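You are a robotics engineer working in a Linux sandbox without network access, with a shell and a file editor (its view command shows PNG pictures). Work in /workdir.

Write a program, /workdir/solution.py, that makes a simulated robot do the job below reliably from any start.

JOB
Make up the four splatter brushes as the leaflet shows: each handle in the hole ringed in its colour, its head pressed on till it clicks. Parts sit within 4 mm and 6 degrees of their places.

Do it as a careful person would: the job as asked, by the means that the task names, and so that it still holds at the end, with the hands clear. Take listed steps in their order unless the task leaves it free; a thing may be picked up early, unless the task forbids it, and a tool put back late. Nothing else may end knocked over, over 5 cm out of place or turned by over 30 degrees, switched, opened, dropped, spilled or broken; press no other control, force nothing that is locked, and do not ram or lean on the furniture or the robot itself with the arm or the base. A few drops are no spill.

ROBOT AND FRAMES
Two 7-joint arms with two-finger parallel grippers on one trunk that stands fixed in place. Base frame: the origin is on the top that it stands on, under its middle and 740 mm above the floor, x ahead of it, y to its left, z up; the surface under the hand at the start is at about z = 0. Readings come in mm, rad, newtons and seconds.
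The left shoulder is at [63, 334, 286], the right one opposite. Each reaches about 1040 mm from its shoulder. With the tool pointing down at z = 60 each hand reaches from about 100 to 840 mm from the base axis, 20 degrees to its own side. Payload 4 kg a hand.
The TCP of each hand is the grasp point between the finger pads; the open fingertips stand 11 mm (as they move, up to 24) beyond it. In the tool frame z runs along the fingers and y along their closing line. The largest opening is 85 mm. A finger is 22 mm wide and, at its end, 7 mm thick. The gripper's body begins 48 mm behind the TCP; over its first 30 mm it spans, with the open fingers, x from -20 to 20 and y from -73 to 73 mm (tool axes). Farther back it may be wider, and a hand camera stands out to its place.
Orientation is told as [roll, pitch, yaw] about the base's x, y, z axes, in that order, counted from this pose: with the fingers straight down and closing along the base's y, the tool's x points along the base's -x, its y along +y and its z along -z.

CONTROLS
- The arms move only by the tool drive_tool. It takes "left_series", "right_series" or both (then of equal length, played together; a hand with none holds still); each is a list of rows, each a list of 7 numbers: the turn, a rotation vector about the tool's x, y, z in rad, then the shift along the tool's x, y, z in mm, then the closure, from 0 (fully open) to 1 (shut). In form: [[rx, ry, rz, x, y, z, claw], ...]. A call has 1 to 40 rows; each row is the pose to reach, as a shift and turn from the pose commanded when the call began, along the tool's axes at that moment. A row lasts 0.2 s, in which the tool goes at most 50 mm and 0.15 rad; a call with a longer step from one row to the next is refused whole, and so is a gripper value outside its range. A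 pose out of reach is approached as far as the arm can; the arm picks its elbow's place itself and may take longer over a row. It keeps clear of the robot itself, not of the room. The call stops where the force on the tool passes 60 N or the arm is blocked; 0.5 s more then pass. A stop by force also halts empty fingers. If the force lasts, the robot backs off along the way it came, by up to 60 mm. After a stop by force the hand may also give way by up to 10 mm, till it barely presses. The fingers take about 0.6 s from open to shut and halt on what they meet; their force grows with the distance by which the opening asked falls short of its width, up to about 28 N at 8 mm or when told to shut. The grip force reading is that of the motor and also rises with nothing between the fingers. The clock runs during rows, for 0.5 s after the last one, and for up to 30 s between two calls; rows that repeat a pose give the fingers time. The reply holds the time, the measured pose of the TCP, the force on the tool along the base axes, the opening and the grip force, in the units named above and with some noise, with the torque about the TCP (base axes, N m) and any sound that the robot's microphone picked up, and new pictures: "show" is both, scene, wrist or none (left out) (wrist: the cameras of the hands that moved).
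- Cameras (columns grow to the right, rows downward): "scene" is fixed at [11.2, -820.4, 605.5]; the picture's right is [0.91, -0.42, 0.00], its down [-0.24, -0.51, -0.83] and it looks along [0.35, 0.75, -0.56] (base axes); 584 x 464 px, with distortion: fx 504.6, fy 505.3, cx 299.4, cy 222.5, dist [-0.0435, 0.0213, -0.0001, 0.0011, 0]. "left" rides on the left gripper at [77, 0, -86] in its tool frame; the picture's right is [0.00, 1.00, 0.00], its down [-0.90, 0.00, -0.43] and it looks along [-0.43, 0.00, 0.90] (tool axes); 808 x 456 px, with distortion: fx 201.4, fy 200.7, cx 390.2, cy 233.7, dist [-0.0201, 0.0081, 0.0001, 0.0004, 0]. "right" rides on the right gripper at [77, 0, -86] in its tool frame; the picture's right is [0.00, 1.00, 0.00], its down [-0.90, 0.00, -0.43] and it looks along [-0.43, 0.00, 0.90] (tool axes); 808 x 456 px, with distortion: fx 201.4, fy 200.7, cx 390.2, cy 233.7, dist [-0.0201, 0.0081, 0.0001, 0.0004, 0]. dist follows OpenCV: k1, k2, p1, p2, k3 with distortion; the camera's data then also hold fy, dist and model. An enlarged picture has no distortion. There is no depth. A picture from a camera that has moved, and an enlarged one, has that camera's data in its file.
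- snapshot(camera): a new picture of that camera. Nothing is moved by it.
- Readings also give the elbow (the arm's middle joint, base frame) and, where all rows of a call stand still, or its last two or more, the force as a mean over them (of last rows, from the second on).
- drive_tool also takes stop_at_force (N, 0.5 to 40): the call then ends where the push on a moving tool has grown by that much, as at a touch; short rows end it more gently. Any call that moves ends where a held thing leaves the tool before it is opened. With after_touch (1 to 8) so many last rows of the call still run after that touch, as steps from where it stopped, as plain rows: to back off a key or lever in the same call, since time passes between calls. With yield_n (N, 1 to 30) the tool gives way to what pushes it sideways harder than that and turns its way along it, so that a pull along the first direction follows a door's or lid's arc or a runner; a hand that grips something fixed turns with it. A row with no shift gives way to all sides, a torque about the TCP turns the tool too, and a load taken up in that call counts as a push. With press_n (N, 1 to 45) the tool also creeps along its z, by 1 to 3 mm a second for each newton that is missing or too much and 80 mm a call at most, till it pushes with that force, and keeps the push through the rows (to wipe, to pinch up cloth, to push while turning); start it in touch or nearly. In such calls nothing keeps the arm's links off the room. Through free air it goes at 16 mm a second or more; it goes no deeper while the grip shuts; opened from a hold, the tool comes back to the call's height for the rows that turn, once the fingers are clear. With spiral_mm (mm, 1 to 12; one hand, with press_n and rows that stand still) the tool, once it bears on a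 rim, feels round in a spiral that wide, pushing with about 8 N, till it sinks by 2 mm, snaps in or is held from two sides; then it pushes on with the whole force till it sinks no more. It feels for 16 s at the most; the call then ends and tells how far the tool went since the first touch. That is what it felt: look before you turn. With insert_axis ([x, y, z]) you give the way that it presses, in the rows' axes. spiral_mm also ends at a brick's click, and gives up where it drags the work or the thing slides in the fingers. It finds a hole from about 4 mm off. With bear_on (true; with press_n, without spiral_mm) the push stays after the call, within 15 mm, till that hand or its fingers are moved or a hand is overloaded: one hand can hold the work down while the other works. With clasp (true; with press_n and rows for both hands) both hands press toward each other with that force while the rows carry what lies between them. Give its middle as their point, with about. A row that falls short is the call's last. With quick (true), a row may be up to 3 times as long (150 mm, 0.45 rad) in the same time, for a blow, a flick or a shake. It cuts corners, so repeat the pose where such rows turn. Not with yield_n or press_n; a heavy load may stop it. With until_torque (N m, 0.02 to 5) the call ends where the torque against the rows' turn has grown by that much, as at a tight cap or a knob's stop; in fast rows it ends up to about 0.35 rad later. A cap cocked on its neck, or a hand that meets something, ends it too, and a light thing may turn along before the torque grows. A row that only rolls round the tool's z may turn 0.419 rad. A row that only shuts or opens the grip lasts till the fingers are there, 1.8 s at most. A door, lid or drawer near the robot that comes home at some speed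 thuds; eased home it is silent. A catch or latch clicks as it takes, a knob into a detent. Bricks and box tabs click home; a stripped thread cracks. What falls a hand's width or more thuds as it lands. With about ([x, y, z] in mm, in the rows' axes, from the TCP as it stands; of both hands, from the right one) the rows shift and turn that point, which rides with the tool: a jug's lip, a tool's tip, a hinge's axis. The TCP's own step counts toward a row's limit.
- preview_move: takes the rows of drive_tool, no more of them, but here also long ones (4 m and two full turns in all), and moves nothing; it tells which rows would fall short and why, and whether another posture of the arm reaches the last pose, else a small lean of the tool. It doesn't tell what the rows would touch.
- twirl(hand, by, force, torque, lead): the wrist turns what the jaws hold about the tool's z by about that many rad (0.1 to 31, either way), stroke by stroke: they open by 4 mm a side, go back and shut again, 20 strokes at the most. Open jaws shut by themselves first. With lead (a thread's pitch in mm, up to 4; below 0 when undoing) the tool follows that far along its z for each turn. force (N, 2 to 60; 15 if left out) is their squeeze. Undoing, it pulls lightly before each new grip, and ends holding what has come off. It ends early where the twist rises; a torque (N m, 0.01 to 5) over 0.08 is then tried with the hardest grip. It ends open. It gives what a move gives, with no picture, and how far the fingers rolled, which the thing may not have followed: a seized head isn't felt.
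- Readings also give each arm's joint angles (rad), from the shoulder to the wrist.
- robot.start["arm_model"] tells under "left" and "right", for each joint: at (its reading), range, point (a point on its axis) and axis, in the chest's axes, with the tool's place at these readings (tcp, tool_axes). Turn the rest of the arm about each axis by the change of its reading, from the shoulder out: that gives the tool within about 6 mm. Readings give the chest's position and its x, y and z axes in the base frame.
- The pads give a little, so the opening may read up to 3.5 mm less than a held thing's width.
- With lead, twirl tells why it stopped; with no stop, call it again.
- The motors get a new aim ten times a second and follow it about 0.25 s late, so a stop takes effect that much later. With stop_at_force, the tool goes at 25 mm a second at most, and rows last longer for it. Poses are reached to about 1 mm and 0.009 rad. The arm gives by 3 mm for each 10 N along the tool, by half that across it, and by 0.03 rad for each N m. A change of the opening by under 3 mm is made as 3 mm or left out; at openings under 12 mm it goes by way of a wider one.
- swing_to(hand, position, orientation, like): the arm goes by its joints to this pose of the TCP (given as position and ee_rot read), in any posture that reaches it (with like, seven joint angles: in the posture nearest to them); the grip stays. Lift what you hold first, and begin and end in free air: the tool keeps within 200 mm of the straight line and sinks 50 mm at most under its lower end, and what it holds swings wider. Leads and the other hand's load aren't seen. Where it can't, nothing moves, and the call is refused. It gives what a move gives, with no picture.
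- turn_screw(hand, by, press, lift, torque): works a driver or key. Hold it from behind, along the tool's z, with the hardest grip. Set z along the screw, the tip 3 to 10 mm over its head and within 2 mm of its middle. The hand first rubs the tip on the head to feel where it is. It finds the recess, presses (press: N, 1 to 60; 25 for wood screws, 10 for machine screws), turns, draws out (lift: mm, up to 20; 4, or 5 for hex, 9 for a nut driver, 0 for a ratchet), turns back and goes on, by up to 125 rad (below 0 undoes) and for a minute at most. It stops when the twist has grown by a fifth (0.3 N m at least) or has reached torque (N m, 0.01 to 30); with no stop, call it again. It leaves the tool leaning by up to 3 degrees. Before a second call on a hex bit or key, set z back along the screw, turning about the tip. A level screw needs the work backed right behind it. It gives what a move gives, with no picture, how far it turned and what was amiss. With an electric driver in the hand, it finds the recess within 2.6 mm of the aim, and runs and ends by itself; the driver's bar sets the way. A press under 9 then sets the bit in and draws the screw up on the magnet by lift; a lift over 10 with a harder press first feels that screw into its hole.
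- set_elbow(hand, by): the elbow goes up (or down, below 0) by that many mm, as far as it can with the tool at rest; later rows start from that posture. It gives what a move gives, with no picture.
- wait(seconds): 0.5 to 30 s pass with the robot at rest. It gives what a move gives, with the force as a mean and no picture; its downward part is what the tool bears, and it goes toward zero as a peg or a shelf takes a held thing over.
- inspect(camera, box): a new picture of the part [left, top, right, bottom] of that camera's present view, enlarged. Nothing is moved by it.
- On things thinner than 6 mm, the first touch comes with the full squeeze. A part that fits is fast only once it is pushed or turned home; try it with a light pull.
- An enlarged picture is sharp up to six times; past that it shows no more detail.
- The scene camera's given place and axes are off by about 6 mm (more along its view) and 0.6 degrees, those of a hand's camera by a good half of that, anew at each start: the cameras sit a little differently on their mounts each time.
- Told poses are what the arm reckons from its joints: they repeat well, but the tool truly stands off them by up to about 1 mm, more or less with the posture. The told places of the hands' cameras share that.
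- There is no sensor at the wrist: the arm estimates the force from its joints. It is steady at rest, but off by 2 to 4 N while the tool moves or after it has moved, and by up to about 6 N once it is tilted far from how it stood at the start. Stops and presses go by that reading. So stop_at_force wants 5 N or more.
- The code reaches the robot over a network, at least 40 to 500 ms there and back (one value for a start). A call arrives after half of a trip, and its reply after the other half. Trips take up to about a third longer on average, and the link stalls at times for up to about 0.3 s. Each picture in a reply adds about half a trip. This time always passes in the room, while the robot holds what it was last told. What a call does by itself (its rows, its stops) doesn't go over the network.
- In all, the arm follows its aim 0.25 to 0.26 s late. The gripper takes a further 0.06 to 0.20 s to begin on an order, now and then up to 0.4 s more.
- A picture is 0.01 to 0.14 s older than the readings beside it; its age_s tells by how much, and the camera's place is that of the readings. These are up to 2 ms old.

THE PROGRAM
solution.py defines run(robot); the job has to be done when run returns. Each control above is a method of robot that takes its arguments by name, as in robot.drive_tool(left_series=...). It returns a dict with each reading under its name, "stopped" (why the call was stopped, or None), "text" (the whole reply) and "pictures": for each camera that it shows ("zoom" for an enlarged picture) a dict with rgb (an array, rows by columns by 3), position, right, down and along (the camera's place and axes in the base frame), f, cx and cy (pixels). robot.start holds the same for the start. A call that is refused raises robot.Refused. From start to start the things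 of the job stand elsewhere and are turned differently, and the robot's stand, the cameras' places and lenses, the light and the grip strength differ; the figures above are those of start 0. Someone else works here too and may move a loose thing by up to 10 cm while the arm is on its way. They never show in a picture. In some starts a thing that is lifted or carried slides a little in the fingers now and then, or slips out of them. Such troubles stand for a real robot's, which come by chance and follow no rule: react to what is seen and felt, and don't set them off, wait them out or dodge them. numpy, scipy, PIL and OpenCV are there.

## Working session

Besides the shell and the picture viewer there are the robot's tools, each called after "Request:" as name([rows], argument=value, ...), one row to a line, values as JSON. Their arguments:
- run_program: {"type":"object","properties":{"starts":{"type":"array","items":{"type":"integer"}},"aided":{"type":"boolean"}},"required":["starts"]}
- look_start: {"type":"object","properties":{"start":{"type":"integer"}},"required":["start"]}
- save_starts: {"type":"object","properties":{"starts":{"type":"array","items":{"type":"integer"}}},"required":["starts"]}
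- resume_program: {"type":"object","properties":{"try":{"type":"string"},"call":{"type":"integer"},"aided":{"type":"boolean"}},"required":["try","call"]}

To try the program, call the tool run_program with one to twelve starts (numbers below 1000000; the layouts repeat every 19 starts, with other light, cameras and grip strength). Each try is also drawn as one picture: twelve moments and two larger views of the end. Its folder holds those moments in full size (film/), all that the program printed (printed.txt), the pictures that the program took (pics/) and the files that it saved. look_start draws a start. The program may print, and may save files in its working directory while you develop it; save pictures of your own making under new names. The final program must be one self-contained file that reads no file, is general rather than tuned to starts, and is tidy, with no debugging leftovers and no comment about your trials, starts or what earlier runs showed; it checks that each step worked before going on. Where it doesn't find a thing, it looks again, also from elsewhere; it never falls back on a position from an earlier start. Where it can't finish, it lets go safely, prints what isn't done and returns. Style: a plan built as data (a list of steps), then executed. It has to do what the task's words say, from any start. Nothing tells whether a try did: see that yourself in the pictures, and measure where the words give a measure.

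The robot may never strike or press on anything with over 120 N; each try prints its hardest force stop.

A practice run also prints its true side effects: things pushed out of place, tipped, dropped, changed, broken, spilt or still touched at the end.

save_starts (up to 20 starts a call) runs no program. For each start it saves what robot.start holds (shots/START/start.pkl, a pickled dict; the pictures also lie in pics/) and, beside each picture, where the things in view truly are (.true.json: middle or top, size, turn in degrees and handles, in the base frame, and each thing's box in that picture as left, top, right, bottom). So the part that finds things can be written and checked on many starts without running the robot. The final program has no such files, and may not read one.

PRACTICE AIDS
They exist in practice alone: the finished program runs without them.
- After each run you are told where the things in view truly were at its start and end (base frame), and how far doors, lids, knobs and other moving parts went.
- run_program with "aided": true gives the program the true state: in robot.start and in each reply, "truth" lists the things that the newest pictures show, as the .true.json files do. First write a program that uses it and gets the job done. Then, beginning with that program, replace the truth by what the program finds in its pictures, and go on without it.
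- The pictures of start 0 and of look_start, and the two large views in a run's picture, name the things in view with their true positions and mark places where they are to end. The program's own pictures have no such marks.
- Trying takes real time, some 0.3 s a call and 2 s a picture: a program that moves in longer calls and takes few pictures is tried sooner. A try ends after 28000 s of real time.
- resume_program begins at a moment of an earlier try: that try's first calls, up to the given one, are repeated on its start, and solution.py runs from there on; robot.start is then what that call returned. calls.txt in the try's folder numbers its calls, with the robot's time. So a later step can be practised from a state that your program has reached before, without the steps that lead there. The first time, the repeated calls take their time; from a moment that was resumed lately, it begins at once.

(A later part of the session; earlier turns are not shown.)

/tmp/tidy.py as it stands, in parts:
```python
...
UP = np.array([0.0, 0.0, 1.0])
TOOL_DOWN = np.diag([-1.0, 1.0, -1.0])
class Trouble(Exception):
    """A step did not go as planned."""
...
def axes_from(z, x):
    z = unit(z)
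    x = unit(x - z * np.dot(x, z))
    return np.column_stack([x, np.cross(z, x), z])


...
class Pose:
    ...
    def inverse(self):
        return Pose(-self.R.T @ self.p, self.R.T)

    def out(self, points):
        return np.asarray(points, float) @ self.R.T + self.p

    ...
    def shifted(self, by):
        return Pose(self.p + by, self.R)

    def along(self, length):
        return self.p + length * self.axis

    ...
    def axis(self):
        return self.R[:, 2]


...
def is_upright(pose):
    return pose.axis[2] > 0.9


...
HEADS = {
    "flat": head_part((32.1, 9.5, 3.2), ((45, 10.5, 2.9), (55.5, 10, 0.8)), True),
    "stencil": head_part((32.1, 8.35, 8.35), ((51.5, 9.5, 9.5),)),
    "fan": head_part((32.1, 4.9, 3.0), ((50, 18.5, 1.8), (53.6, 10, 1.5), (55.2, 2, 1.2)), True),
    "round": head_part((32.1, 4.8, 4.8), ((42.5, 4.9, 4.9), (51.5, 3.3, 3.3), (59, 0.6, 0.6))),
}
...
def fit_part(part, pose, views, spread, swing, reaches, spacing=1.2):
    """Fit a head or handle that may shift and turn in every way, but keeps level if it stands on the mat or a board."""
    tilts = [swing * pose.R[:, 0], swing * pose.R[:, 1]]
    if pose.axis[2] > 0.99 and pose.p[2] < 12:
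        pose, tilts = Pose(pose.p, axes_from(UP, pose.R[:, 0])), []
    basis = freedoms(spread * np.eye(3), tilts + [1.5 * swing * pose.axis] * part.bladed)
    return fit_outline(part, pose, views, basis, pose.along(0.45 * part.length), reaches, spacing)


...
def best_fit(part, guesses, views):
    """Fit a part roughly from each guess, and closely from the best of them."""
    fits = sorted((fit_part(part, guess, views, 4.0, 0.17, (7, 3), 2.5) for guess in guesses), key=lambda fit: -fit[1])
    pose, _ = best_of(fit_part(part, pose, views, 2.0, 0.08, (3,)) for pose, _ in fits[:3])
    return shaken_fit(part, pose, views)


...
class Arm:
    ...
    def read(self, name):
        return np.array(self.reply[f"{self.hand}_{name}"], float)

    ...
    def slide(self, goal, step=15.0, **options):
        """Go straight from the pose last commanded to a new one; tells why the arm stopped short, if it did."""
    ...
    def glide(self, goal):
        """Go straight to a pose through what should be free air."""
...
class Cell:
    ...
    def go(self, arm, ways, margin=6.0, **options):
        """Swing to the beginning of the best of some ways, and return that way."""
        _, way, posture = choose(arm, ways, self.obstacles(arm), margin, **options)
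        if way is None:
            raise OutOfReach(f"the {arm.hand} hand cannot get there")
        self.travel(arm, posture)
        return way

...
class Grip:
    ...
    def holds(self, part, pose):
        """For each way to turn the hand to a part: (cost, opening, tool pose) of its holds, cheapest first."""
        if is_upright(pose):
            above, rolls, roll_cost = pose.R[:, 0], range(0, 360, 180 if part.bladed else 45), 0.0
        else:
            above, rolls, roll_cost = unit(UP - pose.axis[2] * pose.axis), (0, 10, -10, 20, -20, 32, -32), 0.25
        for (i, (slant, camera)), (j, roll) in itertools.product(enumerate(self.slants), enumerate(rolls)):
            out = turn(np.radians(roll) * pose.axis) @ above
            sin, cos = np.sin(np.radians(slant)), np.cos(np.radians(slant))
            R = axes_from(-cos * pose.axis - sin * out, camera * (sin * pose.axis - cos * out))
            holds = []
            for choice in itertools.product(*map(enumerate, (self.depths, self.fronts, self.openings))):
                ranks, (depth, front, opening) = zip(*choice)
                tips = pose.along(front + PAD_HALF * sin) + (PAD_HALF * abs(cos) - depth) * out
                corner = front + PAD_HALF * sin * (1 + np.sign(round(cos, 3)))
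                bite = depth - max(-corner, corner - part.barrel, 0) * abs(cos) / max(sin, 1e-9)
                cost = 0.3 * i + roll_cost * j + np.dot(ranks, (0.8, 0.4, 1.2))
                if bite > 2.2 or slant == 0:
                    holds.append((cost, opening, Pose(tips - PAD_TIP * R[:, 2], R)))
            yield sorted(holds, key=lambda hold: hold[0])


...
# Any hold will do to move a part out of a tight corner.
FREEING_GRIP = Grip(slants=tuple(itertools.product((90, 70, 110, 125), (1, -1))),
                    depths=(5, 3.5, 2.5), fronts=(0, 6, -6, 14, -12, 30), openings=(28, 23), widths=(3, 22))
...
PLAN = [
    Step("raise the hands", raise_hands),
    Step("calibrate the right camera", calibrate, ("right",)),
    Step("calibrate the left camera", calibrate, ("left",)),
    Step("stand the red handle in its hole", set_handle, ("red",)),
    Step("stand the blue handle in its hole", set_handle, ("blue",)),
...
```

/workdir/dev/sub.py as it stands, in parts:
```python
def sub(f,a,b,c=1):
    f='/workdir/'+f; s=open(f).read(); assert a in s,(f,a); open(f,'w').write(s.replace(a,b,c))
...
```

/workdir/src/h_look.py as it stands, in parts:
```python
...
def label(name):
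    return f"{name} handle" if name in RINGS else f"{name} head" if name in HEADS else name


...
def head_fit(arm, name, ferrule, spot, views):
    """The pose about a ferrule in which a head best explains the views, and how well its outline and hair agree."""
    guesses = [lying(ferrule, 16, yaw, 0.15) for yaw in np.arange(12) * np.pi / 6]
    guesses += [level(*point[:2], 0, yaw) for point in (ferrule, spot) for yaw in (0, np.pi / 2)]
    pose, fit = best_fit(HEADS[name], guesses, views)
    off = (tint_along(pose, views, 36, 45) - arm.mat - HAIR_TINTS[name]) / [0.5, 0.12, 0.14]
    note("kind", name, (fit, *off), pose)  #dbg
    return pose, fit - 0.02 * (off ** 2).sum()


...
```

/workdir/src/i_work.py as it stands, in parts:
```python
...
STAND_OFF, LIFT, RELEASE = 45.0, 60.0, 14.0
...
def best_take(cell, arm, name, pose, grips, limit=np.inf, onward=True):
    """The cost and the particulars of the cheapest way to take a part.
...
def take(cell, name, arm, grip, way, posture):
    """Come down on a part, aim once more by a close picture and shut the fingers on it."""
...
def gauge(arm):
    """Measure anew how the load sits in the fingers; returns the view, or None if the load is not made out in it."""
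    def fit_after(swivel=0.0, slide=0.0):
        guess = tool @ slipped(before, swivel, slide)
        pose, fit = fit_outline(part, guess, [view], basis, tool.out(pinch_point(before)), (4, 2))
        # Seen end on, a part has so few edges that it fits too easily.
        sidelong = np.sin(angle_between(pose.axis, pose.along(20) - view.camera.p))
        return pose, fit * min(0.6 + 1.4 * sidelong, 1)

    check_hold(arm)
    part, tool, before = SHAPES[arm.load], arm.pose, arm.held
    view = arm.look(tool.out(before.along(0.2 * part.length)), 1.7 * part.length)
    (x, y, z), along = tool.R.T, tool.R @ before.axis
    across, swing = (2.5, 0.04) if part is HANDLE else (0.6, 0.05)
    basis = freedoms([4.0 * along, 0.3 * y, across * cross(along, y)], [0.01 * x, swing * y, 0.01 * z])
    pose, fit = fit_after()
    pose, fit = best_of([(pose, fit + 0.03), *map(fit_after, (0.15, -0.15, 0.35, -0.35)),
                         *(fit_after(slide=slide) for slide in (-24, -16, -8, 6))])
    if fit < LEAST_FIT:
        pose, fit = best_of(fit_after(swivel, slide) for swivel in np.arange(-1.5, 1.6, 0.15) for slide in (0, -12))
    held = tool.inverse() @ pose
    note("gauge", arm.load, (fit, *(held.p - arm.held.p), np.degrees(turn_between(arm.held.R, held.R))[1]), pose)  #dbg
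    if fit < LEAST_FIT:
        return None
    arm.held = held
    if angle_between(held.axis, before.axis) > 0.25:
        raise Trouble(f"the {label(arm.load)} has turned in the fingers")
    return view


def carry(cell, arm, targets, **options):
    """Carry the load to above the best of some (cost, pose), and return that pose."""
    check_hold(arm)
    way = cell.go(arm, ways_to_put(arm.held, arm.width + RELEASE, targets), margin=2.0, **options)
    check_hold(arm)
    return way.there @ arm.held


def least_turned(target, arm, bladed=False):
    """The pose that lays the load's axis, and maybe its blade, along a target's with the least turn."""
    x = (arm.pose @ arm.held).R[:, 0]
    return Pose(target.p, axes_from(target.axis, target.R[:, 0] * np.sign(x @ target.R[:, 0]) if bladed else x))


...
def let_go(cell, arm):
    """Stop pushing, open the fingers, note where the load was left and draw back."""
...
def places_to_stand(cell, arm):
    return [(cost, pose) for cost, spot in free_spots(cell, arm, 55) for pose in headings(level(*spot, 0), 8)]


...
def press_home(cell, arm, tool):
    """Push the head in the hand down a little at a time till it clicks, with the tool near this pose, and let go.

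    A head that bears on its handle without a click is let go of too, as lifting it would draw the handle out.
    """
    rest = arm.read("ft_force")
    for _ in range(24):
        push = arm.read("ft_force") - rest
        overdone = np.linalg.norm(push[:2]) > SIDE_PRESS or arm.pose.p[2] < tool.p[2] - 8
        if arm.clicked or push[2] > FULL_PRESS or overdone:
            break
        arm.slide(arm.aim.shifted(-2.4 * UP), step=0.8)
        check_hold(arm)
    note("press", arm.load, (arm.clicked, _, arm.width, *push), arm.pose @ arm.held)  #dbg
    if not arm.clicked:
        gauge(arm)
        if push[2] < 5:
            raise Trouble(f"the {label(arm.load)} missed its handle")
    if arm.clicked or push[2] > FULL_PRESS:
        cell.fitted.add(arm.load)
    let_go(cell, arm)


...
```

```bash
cd /workdir && grep -v "^   slide" runs/055_start311/log.txt | cut -c1-190 | sed -n '36,150p'
```

```text
[217 p65 568s] spot flat [ 0.3  -0.4  -0.28 -0.45] at [ 354.7 -212.6    9.2] tilt 92.3 yaw -57.8 err [0.7 0.4 0.2] true tilt 92 yaw -57.0
[223 p68 588s] spot flat [ 0.32 -0.41 -0.3  -0.46] at [ 354.5 -212.7    9. ] tilt 92.3 yaw -57.7 err [0.5 0.3 0. ] true tilt 92 yaw -57.0
[227 p69 610s] pregrasp flat [  0.5   -1.     9.23 110.    -0.16   0.2    0.02] at [ 354.4 -212.6    9.1] tilt 92.3 yaw -57.6 err [0.4 0.4 0.1] true tilt 92 yaw -57.0
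[229 p69 614s] shut flat [17.6 -0.3  0.1  2.3] at [ 354.4 -212.6    9.1] tilt 92.3 yaw -57.6 err [-0.6  0.4  0.1] true tilt 90 yaw -53.0
[233 p70 622s] gauge flat [ 0.4   0.11 -0.18  0.45  2.43] at [ 412.  -116.7   59.7] tilt 87.7 yaw -73.9 err [-0.   0.3  0.7] true tilt 88 yaw -72.0
[235 p70 628s] down flat [0.49 1.9  0.6  0.3 ] at [ 412.  -116.3    9.8] tilt 90.0 yaw -75.5 err [-0.   0.7  0.8] true tilt 90 yaw -74.0
[246 p73 652s] spot flat [ 0.44 -0.14  0.01 -0.15] at [ 412.2 -119.7    7.1] tilt 98.5 yaw -77.4 err [0.2 0.3 0.1] true tilt 99 yaw -78.0
[255 p74 683s] pregrasp flat [ 0.35  1.    3.3  60.   -0.02  0.12 -0.35] at [ 412.4 -119.5    7.3] tilt 98.5 yaw -77.5 err [0.4 0.5 0.3] true tilt 99 yaw -78.0
[257 p74 687s] shut flat [17.6  0.2 -1.6 -2.6] at [ 412.4 -119.5    7.3] tilt 98.5 yaw -77.5 err [1.4 0.5 0.3] true tilt 97 yaw -75.0
[262 p75 705s] gauge flat [0.3  0.49 0.28 0.34 1.67] at [ 411.3 -116.8   77.7] tilt 2.0 yaw 89.9 err [ 0.3 -0.8 -0.3] true tilt 3 yaw 92.0
[264 p75 711s] down flat [-0.36 -0.2  -1.4   0.3 ] at [ 411.5 -116.5   27.6] tilt 0.5 yaw 90.0 err [-0.5 -0.5 -0.4] true tilt 1 yaw 92.0
[280 p78 747s] upright flat 0.29 at [ 411.5 -116.9   27.7] tilt 0.0 yaw 97.4 err [-0.5  0.1 -0.3] true tilt 0 yaw 92.0
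[284 p79 762s] pregrasp flat [ 0.33 -1.    0.    0.    0.06 -0.05  0.05] at [ 411.5 -116.9   27.8] tilt 0.0 yaw 97.3 err [-0.5  0.1 -0.2] true tilt 0 yaw 92.0
[286 p79 766s] shut flat [ 4.8  1.3 -1.8  1.8] at [ 411.5 -116.9   27.8] tilt 0.0 yaw 97.3 err [ 0.5  0.1 -0.2] true tilt 0 yaw 98.0
[290 p80 776s] gauge flat [ 0.38  0.61  0.06 -0.96  0.7 ] at [432.5   8.7 191.6] tilt 0.6 yaw -177.5 err [ 0.5 -0.3  0.6] true tilt 0 yaw -177.0
[290 p80 776s] spigot red [0.31 0.4  0.14 0.02] at [433.1   8.9  74. ] tilt 0.8 yaw -19.8 err [ 1.1 -0.1 -0. ] true tilt 0 yaw -118.0
[292 p81 777s] gauge flat [ 0.38  0.08  0.01 -0.14 -0.02] at [433.4   9.  174.8] tilt 0.3 yaw -177.6 err [ 0.4 -0.   0.8] true tilt 1 yaw -177.0
[292 p81 777s] spigot red [ 0.26  0.2  -0.18  0.02] at [433.3   8.9  74. ] tilt 0.8 yaw -19.8 err [ 1.3 -0.1 -0. ] true tilt 0 yaw -118.0
Trouble FAULT aim off flat
[294 p81 782s] mount flat [12.52  0.4  -1.6   1.3 ] at [438.1   9.8 155.8] tilt 0.3 yaw -177.6 err [ 0.1 -0.2  0.8] true tilt 0 yaw -177.0
[304 p81 796s] press flat [ 0.  10.   5.6 10.2  1.2 22.5] at [447.1  10.6 147.7] tilt 1.3 yaw -177.8 err [3.1 0.6 0.7] true tilt 34 yaw 180.0
[305 p82 796s] gauge flat [ 0.35 39.51 -0.   -9.83 74.5 ] at [460.2  11.2 137. ] tilt 75.7 yaw 179.3 err [ 16.2   1.2 -10. ] true tilt 34 yaw 180.0
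Trouble while trying to press the flat head onto the red handle: the flat head has turned in the fingers
[314 p85 829s] follow stand [0.55 0.55 0.54] at [341.9   4.2   0.3] tilt 0.0 yaw -177.6 err [-0.1  0.2] true tilt 0 yaw -178.0
Trouble while trying to press the flat head onto the red handle: the right hand cannot get there
[322 p88 853s] follow stand [0.54 0.55 0.85] at [341.6   4.2   0.2] tilt 0.0 yaw -177.7 err [-0.4  0.2] true tilt 0 yaw -178.0
[326 p89 865s] gauge flat [  0.14 -21.66   0.22 -53.6   86.1 ] at [ 411.2 -124.6   78. ] tilt 176.2 yaw 83.0 err [ 1.2  8.4 14. ] true tilt 11 yaw -97.0
[328 p89 869s] down flat [14.81 -0.3  -1.4   1.7 ] at [ 412.5 -116.2   24.1] tilt 90.1 yaw 140.8 err [ 2.5 16.8 -4.9] true tilt 11 yaw -97.0
[341 p92 912s] follow stand [0.54 0.54 0.91] at [341.7   3.9   0.2] tilt 0.0 yaw -177.7 err [-0.3 -0.1] true tilt 0 yaw -178.0
[348 p95 933s] spot fan [-0.65  0.04  0.07 -0.03] at [ 410.3 -139.6   27.9] tilt 0.0 yaw 91.3 err [ 88.3 182.4  13.9] true tilt 102 yaw -60.0
[354 p97 960s] follow stand [0.54 0.54 0.71] at [341.8   3.9   0.2] tilt 0.0 yaw -177.6 err [-0.2 -0.1] true tilt 0 yaw -178.0
[361 p100 980s] spot stencil [-0.07  0.35  0.27  0.17] at [ 465.6 -304.4   17.5] tilt 90.9 yaw -30.3 err [-0.4 -0.4  0.5] true tilt 91 yaw -120.0
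[367 p103 1003s] spot round [-0.11  0.    0.11  0.39] at [ 333.8 -416.5    7.4] tilt 98.0 yaw 101.7 err [-0.2  0.5  0.4] true tilt 98 yaw -105.0
[373 p106 1024s] spot fan [0.03 0.25 0.34 0.21] at [ 322.1 -321.5   15.6] tilt 102.6 yaw -60.4 err [0.1 0.5 1.6] true tilt 102 yaw -60.0
[380 p109 1051s] spot fan [-0.39  0.13  0.17  0.03] at [287.4  16.3   9.4] tilt 97.2 yaw 2.5 err [-34.6 338.3  -4.6] true tilt 102 yaw -60.0
[386 p112 1073s] spot fan [-0.24  0.09  0.16 -0.01] at [357.8  19.1  12.4] tilt 95.7 yaw -161.0 err [ 35.8 341.1  -1.6] true tilt 102 yaw -60.0
[393 p115 1097s] spot flat [ 0.26 -0.11  0.   -0.07] at [ 410.2 -139.6   27.5] tilt 0.0 yaw 86.5 err [ 0.2 -0.6 -0.5] true tilt 0 yaw -97.0
[399 p118 1118s] upright flat 0.29 at [ 410.2 -139.4   28. ] tilt 0.0 yaw 87.1 err [ 0.2 -0.4  0. ] true tilt 0 yaw -97.0
[402 p119 1123s] pregrasp flat [ 0.33 -1.    0.    0.   -0.19 -0.02  0.03] at [ 410.2 -139.6   28. ] tilt 0.0 yaw 87.1 err [ 0.2 -0.6  0. ] true tilt 0 yaw -97.0
[404 p119 1127s] shut flat [ 4.8  0.7 -0.2  0.5] at [ 410.2 -139.6   28. ] tilt 0.0 yaw 87.1 err [ 0.2 -0.6  0. ] true tilt 0 yaw -92.0
[408 p120 1137s] gauge flat [0.4  0.53 0.17 0.3  0.54] at [432.8   8.4 190.9] tilt 0.5 yaw -177.2 err [ 0.8 -0.6  0.9] true tilt 0 yaw 3.0
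[408 p120 1137s] spigot red [ 0.3   0.24 -0.73  0.02] at [433.7   8.2  74. ] tilt 0.9 yaw -19.8 err [0.7 0.2 0. ] true tilt 0 yaw -121.0
[410 p121 1139s] gauge flat [ 0.39  0.03 -0.01 -0.07 -0.06] at [433.    8.1 175.5] tilt 0.1 yaw -177.2 err [0.  0.1 1.5] true tilt 1 yaw 3.0
[410 p121 1139s] spigot red [ 0.27  0.11 -0.14  0.01] at [433.8   8.1  74. ] tilt 0.9 yaw -19.8 err [0.8 0.1 0. ] true tilt 0 yaw -121.0
[411 p121 1145s] mount flat [ 5.47  1.7  -1.4   1.8 ] at [433.9   8.5 148.9] tilt 0.1 yaw -177.2 err [ 0.9 -0.5  0.9] true tilt 1 yaw 3.0
[416 p121 1151s] press flat [ 1.   5.   4.8 -0.4 -0.3 12.7] at [434.3   8.8 143.9] tilt 0.1 yaw -177.3 err [ 0.3 -0.2  0.9] true tilt 0 yaw 3.0
[427 p124 1178s] upright flat 0.34 at [432.    8.1 143.1] tilt 0.6 yaw -175.2 err [0.  0.1 0.1] true tilt 0 yaw 3.0
[434 p127 1196s] spot stencil [0.42 0.31 0.22] at [ 465.8 -304.3   17.4] tilt 90.9 yaw -30.4 err [-0.2 -0.3  0.4] true tilt 91 yaw -120.0
[438 p128 1207s] pregrasp stencil [ 0.34 -1.    0.   60.   -0.63  0.04 -0.07] at [ 465.4 -304.    17.5] tilt 90.9 yaw -30.2 err [-0.6  0.   0.5] true tilt 91 yaw -120.0
[440 p128 1211s] shut stencil [17.2  1.4 -0.8  0.3] at [ 465.4 -304.    17.5] tilt 90.9 yaw -30.2 err [-0.6  0.   0.5] true tilt 89 yaw -28.0
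   STOPPED 442 swing_to stopped (right hand): the held thing left the tool; the commanded pose is now the measured one
Trouble while trying to press the stencil head onto the blue handle: the swing was stopped: stopped (right hand): the held thing left the tool; the commanded pose is now the measured one
[452 p130 1244s] follow stand [0.48 0.5  0.83] at [341.9   3.8   0.2] tilt 0.0 yaw -177.6 err [-0.1 -0.2] true tilt 0 yaw -178.0
[459 p133 1265s] spot stencil [0.36 0.27 0.18] at [ 453.8 -309.4   17.5] tilt 89.0 yaw -20.1 err [-0.2  0.6  0.5] true tilt 89 yaw -17.0
[465 p136 1284s] spot stencil [0.4  0.31 0.23] at [ 453.6 -309.4   17.3] tilt 89.1 yaw -20.2 err [-0.4  0.6  0.3] true tilt 89 yaw -17.0
[469 p137 1301s] pregrasp stencil [ 0.34 -1.    0.   60.   -0.12  0.09 -0.26] at [ 453.7 -309.1   17.4] tilt 89.1 yaw -19.8 err [-0.3  0.9  0.4] true tilt 89 yaw -17.0
[471 p137 1305s] shut stencil [16.8  2.3 -0.6  3.1] at [ 453.7 -309.1   17.4] tilt 89.1 yaw -19.8 err [ 0.7 -0.1  0.4] true tilt 89 yaw -17.0
[476 p138 1322s] gauge stencil [ 0.38 -0.26  0.17  0.17  0.28] at [ 466.4 -511.5   74.9] tilt 0.6 yaw 135.0 err [ 0.4 -0.5 -1.1] true tilt 0 yaw -155.0
[478 p138 1328s] down stencil [-0.45  2.2   0.1   2.  ] at [ 466.3 -511.8   25.4] tilt 0.3 yaw 135.1 err [ 0.3 -0.8 -0.6] true tilt 0 yaw -155.0
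[490 p141 1355s] upright stencil 0.32 at [ 466.6 -511.1   25.7] tilt 0.0 yaw 135.1 err [-0.4 -0.1 -0.3] true tilt 0 yaw -155.0
[493 p142 1363s] pregrasp stencil [ 0.37 -1.    0.    0.   -0.19  0.16  0.03] at [ 466.6 -511.4   25.7] tilt 0.0 yaw 135.1 err [-0.4 -0.4 -0.3] true tilt 0 yaw -155.0
[495 p142 1367s] shut stencil [17.2  0.5  1.7  1.1] at [ 466.6 -511.4   25.7] tilt 0.0 yaw 135.1 err [-0.4 -0.4 -0.3] true tilt 0 yaw -155.0
   swing 497 right [ 508.59 -236.14  160.26] [-0.21  0.6  -0.63  1.67  0.4   1.   -0.92] dq 0.34
   STOPPED 497 swing_to stopped (right hand): the held thing left the tool; the commanded pose is now the measured one
Trouble while trying to press the stencil head onto the blue handle: the swing was stopped: stopped (right hand): the held thing left the tool; the commanded pose is now the measured one
[509 p145 1396s] follow stand [0.52 0.52 0.97] at [341.7   3.6   0.2] tilt 0.0 yaw -177.5 err [-0.3 -0.4] true tilt 0 yaw -178.0
[517 p148 1420s] spot stencil [0.42 0.32 0.22] at [ 512.7 -499.5    9.5] tilt 90.9 yaw 1.5 err [-0.3  0.5  0.5] true tilt 91 yaw -88.0
[523 p151 1439s] spot stencil [0.37 0.27 0.18] at [ 512.7 -499.7    9.5] tilt 91.0 yaw 1.4 err [-0.3  0.3  0.5] true tilt 91 yaw -88.0
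[527 p152 1455s] pregrasp stencil [ 0.37 -1.    0.   60.   -0.49 -0.08  0.34] at [ 512.5 -500.     9.5] tilt 91.0 yaw 1.9 err [-0.5 -0.   0.5] true tilt 91 yaw -88.0
[529 p152 1459s] shut stencil [16.8 -0.2 -0.7  4. ] at [ 512.5 -500.     9.5] tilt 91.0 yaw 1.9 err [ 0.5 -0.   0.5] true tilt 90 yaw -173.0
[534 p153 1475s] gauge stencil [ 0.43 -0.54  0.18  0.63  0.87] at [ 412.3 -529.8   74.9] tilt 0.8 yaw 135.0 err [-0.7 -0.8 -0.1] true tilt 1 yaw -133.0
[536 p153 1481s] down stencil [-0.04  2.3  -0.5   3.9 ] at [ 412.7 -529.9   25.7] tilt 0.0 yaw 135.1 err [-0.3  0.1 -0.3] true tilt 0 yaw -133.0
[548 p156 1507s] upright stencil 0.31 at [ 412.6 -529.7   26. ] tilt 0.0 yaw 135.1 err [-0.4  0.3 -0. ] true tilt 0 yaw -133.0
[551 p157 1515s] pregrasp stencil [ 0.38 -1.    0.    0.   -0.34  0.02  0.01] at [ 412.8 -530.    26. ] tilt 0.0 yaw 135.1 err [-0.2  0.   0. ] true tilt 0 yaw -133.0
[553 p157 1519s] shut stencil [18.5  0.4 -0.4  2.4] at [ 412.8 -530.    26. ] tilt 0.0 yaw 135.1 err [-0.2  0.   0. ] true tilt 1 yaw -133.0
[558 p158 1528s] gauge stencil [ 0.4  -0.04  0.16 -0.5  -0.19] at [372.1   5.4 188.7] tilt 0.1 yaw -177.5 err [ 0.1 -0.6  0.7] true tilt 0 yaw -58.0
[558 p158 1528s] spigot blue [ 0.28  0.22 -0.21  0.03] at [372.    5.5  74.2] tilt 0.6 yaw 115.4 err [-0.   0.5  0.2] true tilt 0 yaw 15.0
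[561 p159 1531s] gauge stencil [ 0.38 -0.04  0.02 -0.09 -0.19] at [372.9   5.8 173.8] tilt 0.3 yaw -177.5 err [ 0.9 -0.2 -0.2] true tilt 0 yaw -58.0
[561 p159 1531s] spigot blue [ 0.27  0.21 -0.12  0.03] at [372.2   5.4  74.2] tilt 0.6 yaw 115.4 err [0.2 0.4 0.2] true tilt 0 yaw 15.0
Trouble FAULT aim off stencil
[564 p159 1537s] mount stencil [11.9  0.5 -1.1  1.2] at [372.7   0.4 153.5] tilt 0.3 yaw -177.4 err [ 0.7 -0.6  0.5] true tilt 1 yaw -58.0
[572 p159 1548s] press stencil [ 0.   8.  17.2 -0.6 -1.6 33.1] at [374.7   5.  152. ] tilt 1.1 yaw -177.4 err [-0.3  0.   0. ] true tilt 2 yaw -62.0
[573 p160 1548s] gauge stencil [ 0.36 -0.58 -0.03 -0.32 -1.75] at [374.9   5.  152.3] tilt 1.6 yaw -177.4 err [-0.1 -0.   0.3] true tilt 2 yaw -62.0
[584 p163 1573s] upright stencil 0.11 at [376.5   4.7 153.5] tilt 5.8 yaw -177.4 err [-34.5 181.7 127.5] true tilt 180 yaw -115.0
[590 p166 1588s] spot round [-0.66 -0.68 -0.39] at [385.5   3.4  59.6] tilt 91.5 yaw -86.6 err [ 51.5 420.4  52.6] true tilt 98 yaw -105.0
[598 p169 1612s] follow stand [0.55 0.55 0.88] at [341.6   4.2   0.2] tilt 0.0 yaw -177.7 err [-0.4  0.2] true tilt 0 yaw -178.0
[604 p172 1632s] spot round [0.05 0.15 0.42] at [ 334.  -416.6    7.5] tilt 97.9 yaw 102.4 err [0.  0.4 0.5] true tilt 98 yaw -105.0
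[610 p175 1652s] spot fan [0.27 0.36 0.22] at [ 321.5 -321.2   14.5] tilt 102.7 yaw -60.3 err [ 0.5 -0.2  0.5] true tilt 103 yaw -60.0
[617 p178 1675s] spot fan [0.07 0.19 0.05] at [250.7  25.6  35.1] tilt 94.1 yaw 82.2 err [-70.3 346.6  21.1] true tilt 103 yaw -60.0
[624 p181 1696s] spot stencil [ 0.13  0.04 -0.04] at [ 410.7 -177.5   26.4] tilt 0.0 yaw 90.0 err [-0.3 -0.5  0.4] true tilt 180 yaw -115.0
[631 p184 1719s] spot fan [0.17 0.18 0.03] at [358.1  19.5   8.2] tilt 99.5 yaw -89.9 err [ 37.1 340.5  -5.8] true tilt 103 yaw -60.0
[637 p187 1738s] spot stencil [ 0.11  0.11 -0.01] at [271.1  12.9   6.4] tilt 98.0 yaw -84.6 err [-139.9  189.9  -19.6] true tilt 180 yaw -115.0
[644 p190 1761s] spot round [-2.44 -2.28 -2.15] at [426.5  19.   65. ] tilt 91.1 yaw 2.4 err [ 92.5 436.   58. ] true tilt 98 yaw -105.0
[650 p193 1781s] upright stencil 0.11 at [371.7   7.8 141.1] tilt 6.5 yaw -177.6 err [-39.3 184.8 115.1] true tilt 180 yaw -115.0
[656 p196 1796s] spot stencil [ 0.11 -1.16 -0.38] at [396.8  14.4  21.8] tilt 0.0 yaw 0.0 err [-14.2 191.4  -4.2] true tilt 180 yaw -115.0
[665 p198 1832s] follow stand [0.4  0.4  1.43] at [341.    4.8  -0. ] tilt 0.0 yaw -177.5 err [-1.   0.8] true tilt 0 yaw -178.0
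[676 p201 1864s] spot fan [0.28 0.36 0.21] at [ 321.7 -321.2   14.9] tilt 103.4 yaw -59.4 err [ 0.7 -0.2  0.9] true tilt 103 yaw -60.0
[682 p204 1884s] spot round [0.09 0.14 0.38] at [ 333.7 -416.4    7.3] tilt 98.0 yaw 102.5 err [-0.3  0.6  0.3] true tilt 98 yaw -105.0
[688 p207 1905s] spot stencil [0.16 0.06 0.05] at [ 410.8 -177.4   26.7] tilt 0.0 yaw 90.0 err [-0.2 -0.4  0.7] true tilt 180 yaw -115.0
[695 p210 1928s] spot fan [ 0.12  0.13 -0.04] at [246.9  21.9  29.8] tilt 81.6 yaw -96.2 err [-74.1 342.9  15.8] true tilt 103 yaw -60.0
[702 p213 1949s] spot round [-0.94 -0.89 -0.83] at [433.2  22.3  34.3] tilt 86.1 yaw 2.5 err [ 99.2 439.3  27.3] true tilt 98 yaw -105.0
[709 p216 1969s] spot round [-0.59 -0.66 -0.44] at [365.7  18.4  27.7] tilt 89.4 yaw 2.3 err [ 31.7 435.4  20.7] true tilt 98 yaw -105.0
[715 p219 1989s] spot round [0.11 0.05 0.16] at [307.   14.8  25.2] tilt 91.2 yaw 2.3 err [-27.  431.8  18.2] true tilt 98 yaw -105.0
[722 p222 2010s] spot fan [-0.8   0.13 -0.02] at [362.6  -0.6   6.9] tilt 89.0 yaw 126.9 err [ 41.6 320.4  -7.1] true tilt 103 yaw -60.0
[730 p225 2038s] follow stand [0.53 0.54 0.86] at [341.8   3.7   0.3] tilt 0.0 yaw -177.5 err [-0.2 -0.3] true tilt 0 yaw -178.0
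[738 p228 2062s] spot fan [0.26 0.35 0.22] at [ 321.5 -321.4   15.3] tilt 102.7 yaw -63.9 err [ 0.5 -0.4  1.3] true tilt 103 yaw -60.0
[744 p231 2081s] spot round [0.1  0.18 0.45] at [ 333.9 -416.7    7.5] tilt 97.8 yaw 102.4 err [-0.1  0.3  0.5] true tilt 98 yaw -105.0
[750 p234 2102s] spot stencil [ 0.17  0.06 -0.03] at [ 410.7 -177.4   26.7] tilt 0.0 yaw 0.0 err [-0.3 -0.4  0.7] true tilt 180 yaw -115.0
[758 p237 2124s] spot stencil [-0.12 -0.17 -0.45] at [419.8  12.8  32.4] tilt 93.3 yaw 2.5 err [  8.8 189.8   6.4] true tilt 180 yaw -115.0
[764 p240 2145s] spot stencil [0.18 0.15 0.02] at [248.9  28.8  35. ] tilt 94.7 yaw 92.2 err [-162.1  205.8    9. ] true tilt 180 yaw -115.0
[770 p243 2166s] spot stencil [0.07 0.01 0.04] at [366.4  72.7  16.9] tilt 88.8 yaw -177.7 err [-44.6 249.7  -9.1] true tilt 180 yaw -115.0
[776 p246 2187s] spot stencil [ 0.11  0.1  -0.05] at [271.2  13.7   8.5] tilt 98.7 yaw -84.8 err [-139.8  190.7  -17.5] true tilt 180 yaw -115.0
[783 p249 2207s] spot stencil [0.13 0.03 0.02] at [ 410.7 -177.3   26.8] tilt 0.0 yaw 90.0 err [-0.3 -0.3  0.8] true tilt 180 yaw -115.0
[790 p252 2229s] spot fan [-0.78 -0.74 -0.86] at [350.4   3.3  55.8] tilt 105.0 yaw -88.1 err [ 29.4 324.3  41.8] true tilt 103 yaw -60.0
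Trouble while trying to press the stencil head onto the blue handle: the stencil head is nowhere to be seen
```

```bash
cd /workdir && grep -v "^   slide" runs/055_start310/log.txt | cut -c1-190 | grep -n "Trouble\|mount\|press\|gauge\|upright\|STOP" | sed -n '12,150p'
```

```text
31:[184 p51 456s] upright yellow 0.3 at [341.5  79.1  74.4] tilt 0.0 yaw -56.9 err [0.5 0.1 0.4] true tilt 0 yaw -154.0
40:[234 p70 619s] gauge flat [ 0.43  0.18 -0.05 -0.12  0.07] at [ 466.  -512.3   77.8] tilt 0.3 yaw 135.0 err [-1.  -1.3 -0.2] true tilt 1 yaw 132.0
42:[248 p73 650s] upright flat 0.28 at [ 467.  -512.4   27.8] tilt 0.0 yaw 138.3 err [-0.  -1.4 -0.2] true tilt 0 yaw 132.0
45:[258 p75 676s] gauge flat [ 0.38  1.47  0.16 -1.36  1.91] at [304.7 -97.5 192.6] tilt 1.9 yaw 78.1 err [ 0.7 -0.5  0.6] true tilt 2 yaw 79.0
47:[260 p76 677s] gauge flat [ 0.4   0.18  0.04 -0.38  0.09] at [305.6 -97.3 175.4] tilt 0.5 yaw 78.1 err [ 0.6 -1.3  1.4] true tilt 1 yaw 79.0
49:Trouble FAULT aim off flat
50:[262 p76 682s] mount flat [13.12  0.   -0.5   0.4 ] at [ 305.1 -101.3  156.1] tilt 0.5 yaw 78.3 err [ 0.1 -1.3  1.1] true tilt 1 yaw 79.0
51:[269 p76 692s] press flat [ 0.   7.   5.3 -2.9 -2.5 33.1] at [308.2 -98.4 154.3] tilt 1.3 yaw 78.1 err [ 1.2 -1.4  0.3] true tilt 6 yaw 78.0
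52:[270 p77 692s] gauge flat [ 0.3  -2.61  1.21  0.37 -3.59] at [307.7 -97.4 153.9] tilt 4.6 yaw 78.2 err [ 0.7 -0.4 -0.1] true tilt 6 yaw 78.0
53:[281 p80 717s] upright flat 0.09 at [308.4 -98.7 152. ] tilt 8.5 yaw 149.4 err [  2.4  86.3 139. ] true tilt 113 yaw 168.0
63:[337 p103 904s] gauge flat [ 0.42 -0.9  -0.03  0.08 -0.49] at [431.  -97.8  59.5] tilt 90.6 yaw -40.0 err [ 1.   0.2 -0.5] true tilt 90 yaw -40.0
68:[366 p108 989s] gauge flat [ 0.37  0.43  0.25 -0.07  0.65] at [429.7 -97.4  77.7] tilt 1.0 yaw 0.2 err [0.7 0.6 0.7] true tilt 1 yaw 4.0
70:[384 p111 1040s] upright flat 0.3 at [430.8 -98.7  28.2] tilt 0.0 yaw 6.8 err [ 1.8 -0.7  0.2] true tilt 0 yaw 4.0
73:[396 p113 1073s] gauge flat [ 0.36  0.07  0.12 -0.65 -0.  ] at [304.7 -96.6 191.4] tilt 0.2 yaw 78.1 err [ 0.7 -0.6  1.4] true tilt 0 yaw 78.0
75:[398 p114 1074s] gauge flat [ 0.35  0.07  0.04 -0.09  0.01] at [304.9 -97.3 174.5] tilt 0.3 yaw 78.1 err [ 0.9 -0.3  0.5] true tilt 0 yaw 78.0
77:[399 p114 1080s] mount flat [ 5.73 -0.1  -1.    1.4 ] at [305.7 -95.9 148.9] tilt 0.0 yaw 78.1 err [ 0.7 -0.9  0.9] true tilt 0 yaw 78.0
78:[403 p114 1085s] press flat [ 1.   4.   4.8 -0.6  0.   8.7] at [305.6 -96.6 143.8] tilt 0.3 yaw 78.1 err [ 0.6 -0.6  0.8] true tilt 1 yaw 78.0
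79:[414 p117 1110s] upright flat 0.28 at [304.9 -96.4 142.7] tilt 1.3 yaw 75.7 err [ 0.9 -0.4 -0.3] true tilt 1 yaw 78.0
83:[437 p122 1177s] gauge stencil [ 0.35  0.96 -0.1  -0.21  0.88] at [430.9 -98.1  76.5] tilt 0.7 yaw 0.1 err [ 0.9 -0.1  0.5] true tilt 1 yaw 74.0
85:[455 p125 1229s] upright stencil 0.3 at [431.9 -98.8  25.9] tilt 0.0 yaw -0.2 err [ 0.9 -0.8 -0.1] true tilt 0 yaw 74.0
88:[466 p127 1260s] gauge stencil [0.39 0.31 0.11 1.43 0.73] at [315.6 -37.4 187.9] tilt 0.8 yaw 78.1 err [ 0.6  0.6 -2.1] true tilt 0 yaw 146.0
90:[468 p128 1261s] gauge stencil [ 0.4   0.05  0.03 -0.05  0.07] at [316.6 -38.1 173.7] tilt 0.3 yaw 78.2 err [ 0.6  0.9 -1.3] true tilt 1 yaw 146.0
92:Trouble FAULT aim off stencil
93:[470 p128 1267s] mount stencil [ 9.95  1.6  -1.4   1.3 ] at [313.3 -36.7 151.3] tilt 0.3 yaw 78.2 err [ 1.3  1.3 -1.7] true tilt 1 yaw 146.0
94:[484 p128 1286s] press stencil [ 0.  14.  16.8 -0.9 -0.2 32. ] at [317.4 -32.8 134.1] tilt 1.4 yaw 78.1 err [  1.4  -0.8 -17.9] true tilt 3 yaw 146.0
95:[485 p129 1286s] gauge stencil [  0.22  -0.35  -0.01 -10.84  -0.16] at [317.1 -32.8 144.9] tilt 1.5 yaw 78.1 err [ 1.1 -0.8 -7.1] true tilt 3 yaw 146.0
96:[496 p132 1310s] upright stencil 0.1 at [319.1 -33.  143.5] tilt 2.8 yaw 78.0 err [-96.9  21.  134.5] true tilt 89 yaw -100.0
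105:[548 p152 1473s] gauge stencil [ 0.38  0.31  0.09  0.04 -0.45] at [ 502.  -440.8   59. ] tilt 90.8 yaw -86.3 err [ 1.  -0.8  0. ] true tilt 91 yaw -88.0
110:[573 p157 1539s] gauge stencil [ 0.35  0.68  0.16 -0.04  0.67] at [ 483.8 -475.9   76.2] tilt 0.6 yaw -0.2 err [0.8 0.1 0.2] true tilt 0 yaw 67.0
112:[587 p160 1572s] upright stencil 0.28 at [ 483.7 -476.3   26.1] tilt 0.0 yaw -0.3 err [-0.3 -1.3  0.1] true tilt 0 yaw 67.0
115:[598 p162 1603s] gauge stencil [ 0.4  -0.05  0.15 -0.22 -0.18] at [316.6 -38.5 189.2] tilt 0.3 yaw 78.3 err [ 0.6 -0.5  0.2] true tilt 0 yaw 145.0
117:[600 p163 1605s] gauge stencil [ 0.39  0.01  0.05 -0.11 -0.13] at [317.5 -38.5 173.4] tilt 0.2 yaw 78.3 err [ 0.5 -0.5  0.4] true tilt 0 yaw 145.0
119:[601 p163 1610s] mount stencil [ 7.71  0.4  -1.4   1.1 ] at [317.8 -37.7 149.1] tilt 0.2 yaw 78.3 err [ 0.8 -0.7  0.1] true tilt 0 yaw 145.0
120:[606 p163 1616s] press stencil [ 1.   5.  17.2 -0.2 -0.4  9.8] at [317.8 -37.4 141.2] tilt 0.1 yaw 78.3 err [ 0.8 -0.4  0.2] true tilt 0 yaw 145.0
121:[618 p166 1641s] upright stencil 0.27 at [317.3 -38.  140.8] tilt 0.2 yaw 78.3 err [ 1.3 -0.  -0.2] true tilt 0 yaw 145.0
125:[635 p171 1690s] gauge fan [ 0.33  1.18 -0.04  0.81  3.9 ] at [ 484.3 -457.2   78.3] tilt 4.0 yaw -0.0 err [ 1.3 -0.2  1.3] true tilt 5 yaw -5.0
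127:[649 p174 1722s] upright fan 0.29 at [ 484.5 -459.3   27.1] tilt 0.0 yaw -1.7 err [ 0.5 -1.3 -0.9] true tilt 0 yaw -5.0
130:[661 p176 1755s] gauge fan [ 0.44 -0.06 -0.17 -1.22 -0.2 ] at [328.9  21.1 191.6] tilt 0.5 yaw 78.5 err [ 0.9 -0.9  0.6] true tilt 0 yaw 79.0
132:[663 p177 1757s] gauge fan [ 0.43  0.04 -0.01 -0.19 -0.11] at [329.5  21.2 173.8] tilt 0.6 yaw 78.6 err [ 0.5 -0.8  0.8] true tilt 0 yaw 79.0
134:Trouble FAULT aim off fan
135:[665 p177 1762s] mount fan [13.02  0.4  -1.5   1.5 ] at [330.8  25.8 155.4] tilt 0.1 yaw 78.6 err [ 0.8 -0.2  0.4] true tilt 0 yaw 79.0
136:[672 p177 1771s] press fan [ 0.   7.   4.1  1.5  7.  16.1] at [332.6  33.1 149.9] tilt 1.3 yaw 78.7 err [ 1.6  2.1 -0.1] true tilt 27 yaw 79.0
137:[673 p178 1771s] gauge fan [ 0.44 16.51  0.91 -7.26 23.97] at [331.1  27.9 154.7] tilt 22.7 yaw 78.8 err [ 0.1 -3.1  5.7] true tilt 27 yaw 79.0
138:Trouble while trying to press the fan head onto the black handle: the fan head has turned in the fingers
140:[686 p182 1818s] gauge fan [ 0.44 -3.41 -0.78  1.35 -5.33] at [330.1  22.1 191.7] tilt 5.4 yaw 78.3 err [ 0.1 -4.9  3.7] true tilt 4 yaw 78.0
142:[688 p183 1820s] gauge fan [ 0.44 -0.31 -0.12  0.44 -0.47] at [330.9  22.5 174.4] tilt 0.5 yaw 78.4 err [-0.1 -4.5  3.4] true tilt 2 yaw 78.0
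144:[689 p183 1824s] mount fan [16.05  0.3  -1.1   0.5 ] at [331.3  22.8 158.5] tilt 0.5 yaw 78.2 err [ 0.3 -4.2  3.5] true tilt 3 yaw 78.0
145:[695 p183 1832s] press fan [ 0.   6.   4.1  1.1  5.9 16.4] at [332.9  27.5 153.7] tilt 1.3 yaw 78.2 err [ 0.9 -2.5  3.7] true tilt 26 yaw 79.0
146:[696 p184 1832s] gauge fan [ 0.21 11.58  0.7  -7.51 20.64] at [331.7  24.1 155.5] tilt 19.3 yaw 78.3 err [-0.3 -5.9  5.5] true tilt 26 yaw 79.0
147:Trouble while trying to press the fan head onto the black handle: the fan head has turned in the fingers
149:[709 p188 1882s] gauge fan [ 0.35 -2.02 -0.15  1.82 -3.93] at [ 484.7 -475.    77.2] tilt 4.3 yaw 44.9 err [-5.3 -6.   3.2] true tilt 1 yaw 45.0
152:[731 p194 1944s] upright fan 0.22 at [ 489.  -472.1   30.4] tilt 0.0 yaw 39.2 err [ 0.  -2.1  2.4] true tilt 0 yaw 45.0
155:[741 p196 1964s] gauge fan [0.49 0.69 0.65 1.38 0.68] at [328.6  20.3 189.1] tilt 0.9 yaw 78.2 err [ 0.6 -0.7  1.1] true tilt 1 yaw 78.0
157:[744 p197 1966s] gauge fan [ 0.48  0.12  0.07 -0.25 -0.02] at [329.1  21.4 175. ] tilt 0.1 yaw 78.3 err [ 0.1 -0.6  1. ] true tilt 0 yaw 78.0
159:[745 p197 1971s] mount fan [ 6.83  0.8  -1.2   1.6 ] at [329.9  22.1 149.3] tilt 0.3 yaw 78.3 err [ 0.9 -0.9  1.3] true tilt 0 yaw 78.0
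160:[749 p197 1977s] press fan [ 1.   4.   3.6 -0.2 -0.8  8.1] at [330.6  22.4 143.9] tilt 0.2 yaw 78.7 err [ 0.6 -0.6  0.9] true tilt 1 yaw 79.0
161:[760 p200 2000s] upright fan 0.33 at [329.4  20.5 142.8] tilt 0.7 yaw 76.4 err [ 1.4 -0.5 -0.2] true tilt 1 yaw 79.0
165:[776 p205 2052s] gauge round [ 0.45 -0.14  0.12  2.41  6.2 ] at [ 411.8 -459.    77.2] tilt 6.4 yaw -179.8 err [-0.2 -1.  -0.8] true tilt 7 yaw 137.0
167:[790 p208 2083s] upright round 0.34 at [ 412.  -456.3   29.5] tilt 0.0 yaw -179.7 err [ 0.  -1.3 -0.5] true tilt 0 yaw 137.0
170:[802 p210 2109s] gauge round [0.49 0.49 0.17 0.05 0.6 ] at [340.6  80.  193.5] tilt 0.9 yaw -146.6 err [ 0.6 -0.   0.5] true tilt 0 yaw 170.0
172:[804 p211 2110s] gauge round [ 0.52 -0.03  0.02 -0.06 -0.12] at [342.3  79.5 177.7] tilt 0.3 yaw -146.7 err [ 1.3 -0.5 -0.3] true tilt 1 yaw 170.0
174:[805 p211 2116s] mount round [ 3.95  0.   -2.2   1.4 ] at [343.3  80.3 149.5] tilt 0.3 yaw -146.7 err [ 1.3  0.3 -0.5] true tilt 1 yaw 170.0
175:Trouble FAULT weak press
176:[806 p211 2117s] press round [ 0.   1.  10.   0.6 -0.2  3.3] at [343.3  80.7 149.5] tilt 0.3 yaw -146.7 err [ 1.3 -0.3 -0.5] true tilt 0 yaw 170.0
177:[807 p212 2117s] gauge round [ 0.55  0.1   0.02 -0.09  0.08] at [343.3  80.7 149.6] tilt 0.3 yaw -146.7 err [ 1.3 -0.3 -0.4] true tilt 0 yaw 170.0
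178:Trouble while trying to press the round head onto the yellow handle: the round head missed its handle
180:[817 p215 2146s] gauge round [ 0.48  0.07 -0.07 -0.09  0.  ] at [340.3  79.5 193.5] tilt 0.3 yaw 33.6 err [0.3 0.5 0.5] true tilt 0 yaw -10.0
182:[819 p216 2148s] gauge round [ 0.47  0.04 -0.01 -0.08 -0.04] at [340.6  79.1 177.8] tilt 0.2 yaw 33.6 err [ 0.6  0.1 -0.2] true tilt 0 yaw -10.0
184:[820 p216 2154s] mount round [ 4.1 -0.2 -0.9  0.5] at [341.1  79.9 149.7] tilt 0.2 yaw 33.6 err [ 1.1 -0.1 -0.3] true tilt 0 yaw -10.0
185:[824 p216 2159s] press round [ 1.   4.   9.5  0.1 -1.8  8.7] at [341.5  80.4 144.4] tilt 0.3 yaw 33.6 err [0.5 0.4 0.4] true tilt 0 yaw -11.0
187:[841 p221 2196s] upright round 0.37 at [342.   80.  144.7] tilt 0.4 yaw 33.6 err [ 1.  -0.  -0.3] true tilt 0 yaw -11.0
188:[848 p224 2214s] upright flat 0.32 at [304.9 -96.2 142.8] tilt 0.1 yaw 82.3 err [ 0.9 -0.2 -0.2] true tilt 0 yaw 78.0
189:[855 p227 2231s] upright stencil 0.29 at [317.2 -38.1 140.8] tilt 0.2 yaw 78.3 err [ 0.2 -0.1 -0.2] true tilt 0 yaw 145.0
190:[863 p230 2248s] upright fan 0.33 at [329.   21.  142.4] tilt 0.5 yaw 78.5 err [ 1.  -0.  -0.6] true tilt 0 yaw 79.0
```

```bash
cd /workdir && python - <<'E'
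exec(open('/workdir/dev/sub.py').read())
sub('src/d_survey.py','''    if pose.axis[2] > 0.99 and pose.p[2] < 12:
        pose, tilts = Pose(pose.p, axes_from(UP, pose.R[:, 0])), []
''','''    if abs(pose.axis[2]) > 0.99 and pose.along(part.length / 2)[2] < 45:
        pose, tilts = Pose(pose.p, axes_from(pose.axis * UP, pose.R[:, 0])), []
''')
sub('src/g_holds.py',"        if is_upright(pose):\n","        if abs(pose.axis[2]) > 0.9:\n")
sub('src/g_holds.py',"(90, 70, 110, 125)","(90, 70, 110, 125, 140)")
sub('src/h_look.py','''    pose, fit = best_fit(HEADS[name], guesses, views)
''','''    if name == "stencil":  # Its hair is cut flat, so it can stand on it.
        guesses += [Pose(np.r_[point[:2], HEADS[name].length], TOOL_DOWN) for point in (ferrule, spot)]
    pose, fit = best_fit(HEADS[name], guesses, views)
''')
f='src/i_work.py'
sub(f,'''    """Push the head in the hand down a little at a time till it clicks, with the tool near this pose, and let go.

    A head that bears on its handle without a click is let go of too, as lifting it would draw the handle out.
    """
    rest = arm.read("ft_force")
''','''    """Push the head in the hand down a little at a time till it clicks, with the tool near this pose, and let go.

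    A head that is on its spigot without a click is let go of too, as lifting it would draw the handle out.
    """
    rest, home = arm.read("ft_force"), tool @ arm.held
''')
sub(f,'''        if push[2] < 5:
            raise Trouble(f"the {label(arm.load)} missed its handle")
''','''        if push[2] < 5 or (arm.pose @ arm.held).p[2] > home.p[2] + 9:
            raise Trouble(f"the {label(arm.load)} did not go onto its spigot")
''')
sub(f,"for slide in (-24, -16, -8, 6))","for slide in (-24, -16, -8, 6, 16))")
E
cat > dev/faults4.py <<'E'

FAULT = {}
_pick_up = pick_up
def pick_up(cell, arm, name):
    if name == "stencil" and "inv" not in FAULT:
        FAULT["inv"] = 1
        g = replace(FREEING_GRIP, slants=((125, -1), (125, 1), (135, -1)), depths=(6, 5), fronts=(6, 10))
        _, choice = best_take(cell, arm, name, cell.places[name], [g])
        arm = take(cell, name, *choice)
        arm.glide(arm.pose.shifted(LIFT * UP))
        T = [(c, p @ Pose(np.array([0, 0, 51.5]), TOOL_DOWN)) for c, p in places_to_stand(cell, arm)]
        target = carry(cell, arm, T)
        arm.glide((target @ arm.held.inverse()).shifted(30 * UP)); gauge(arm)
        tool = least_turned(target, arm) @ arm.held.inverse()
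        arm.slide(tool.shifted(10 * UP)); arm.slide(tool.shifted(-8 * UP), step=1.5, stop_at_force=6)
        let_go(cell, arm); del cell.places[name]
        raise Trouble("FAULT stencil stood on its hair")
    return _pick_up(cell, arm, name)
PLAN[:] = PLAN[:3] + [PLAN[8]]
E
bash dev/final.sh /tmp/tidy.py; bash dev/build.sh dev/trace.py dev/faults4.py
```

```text
undefined set()
1803 lines; over 120: 0 max 120
1904 solution.py
```

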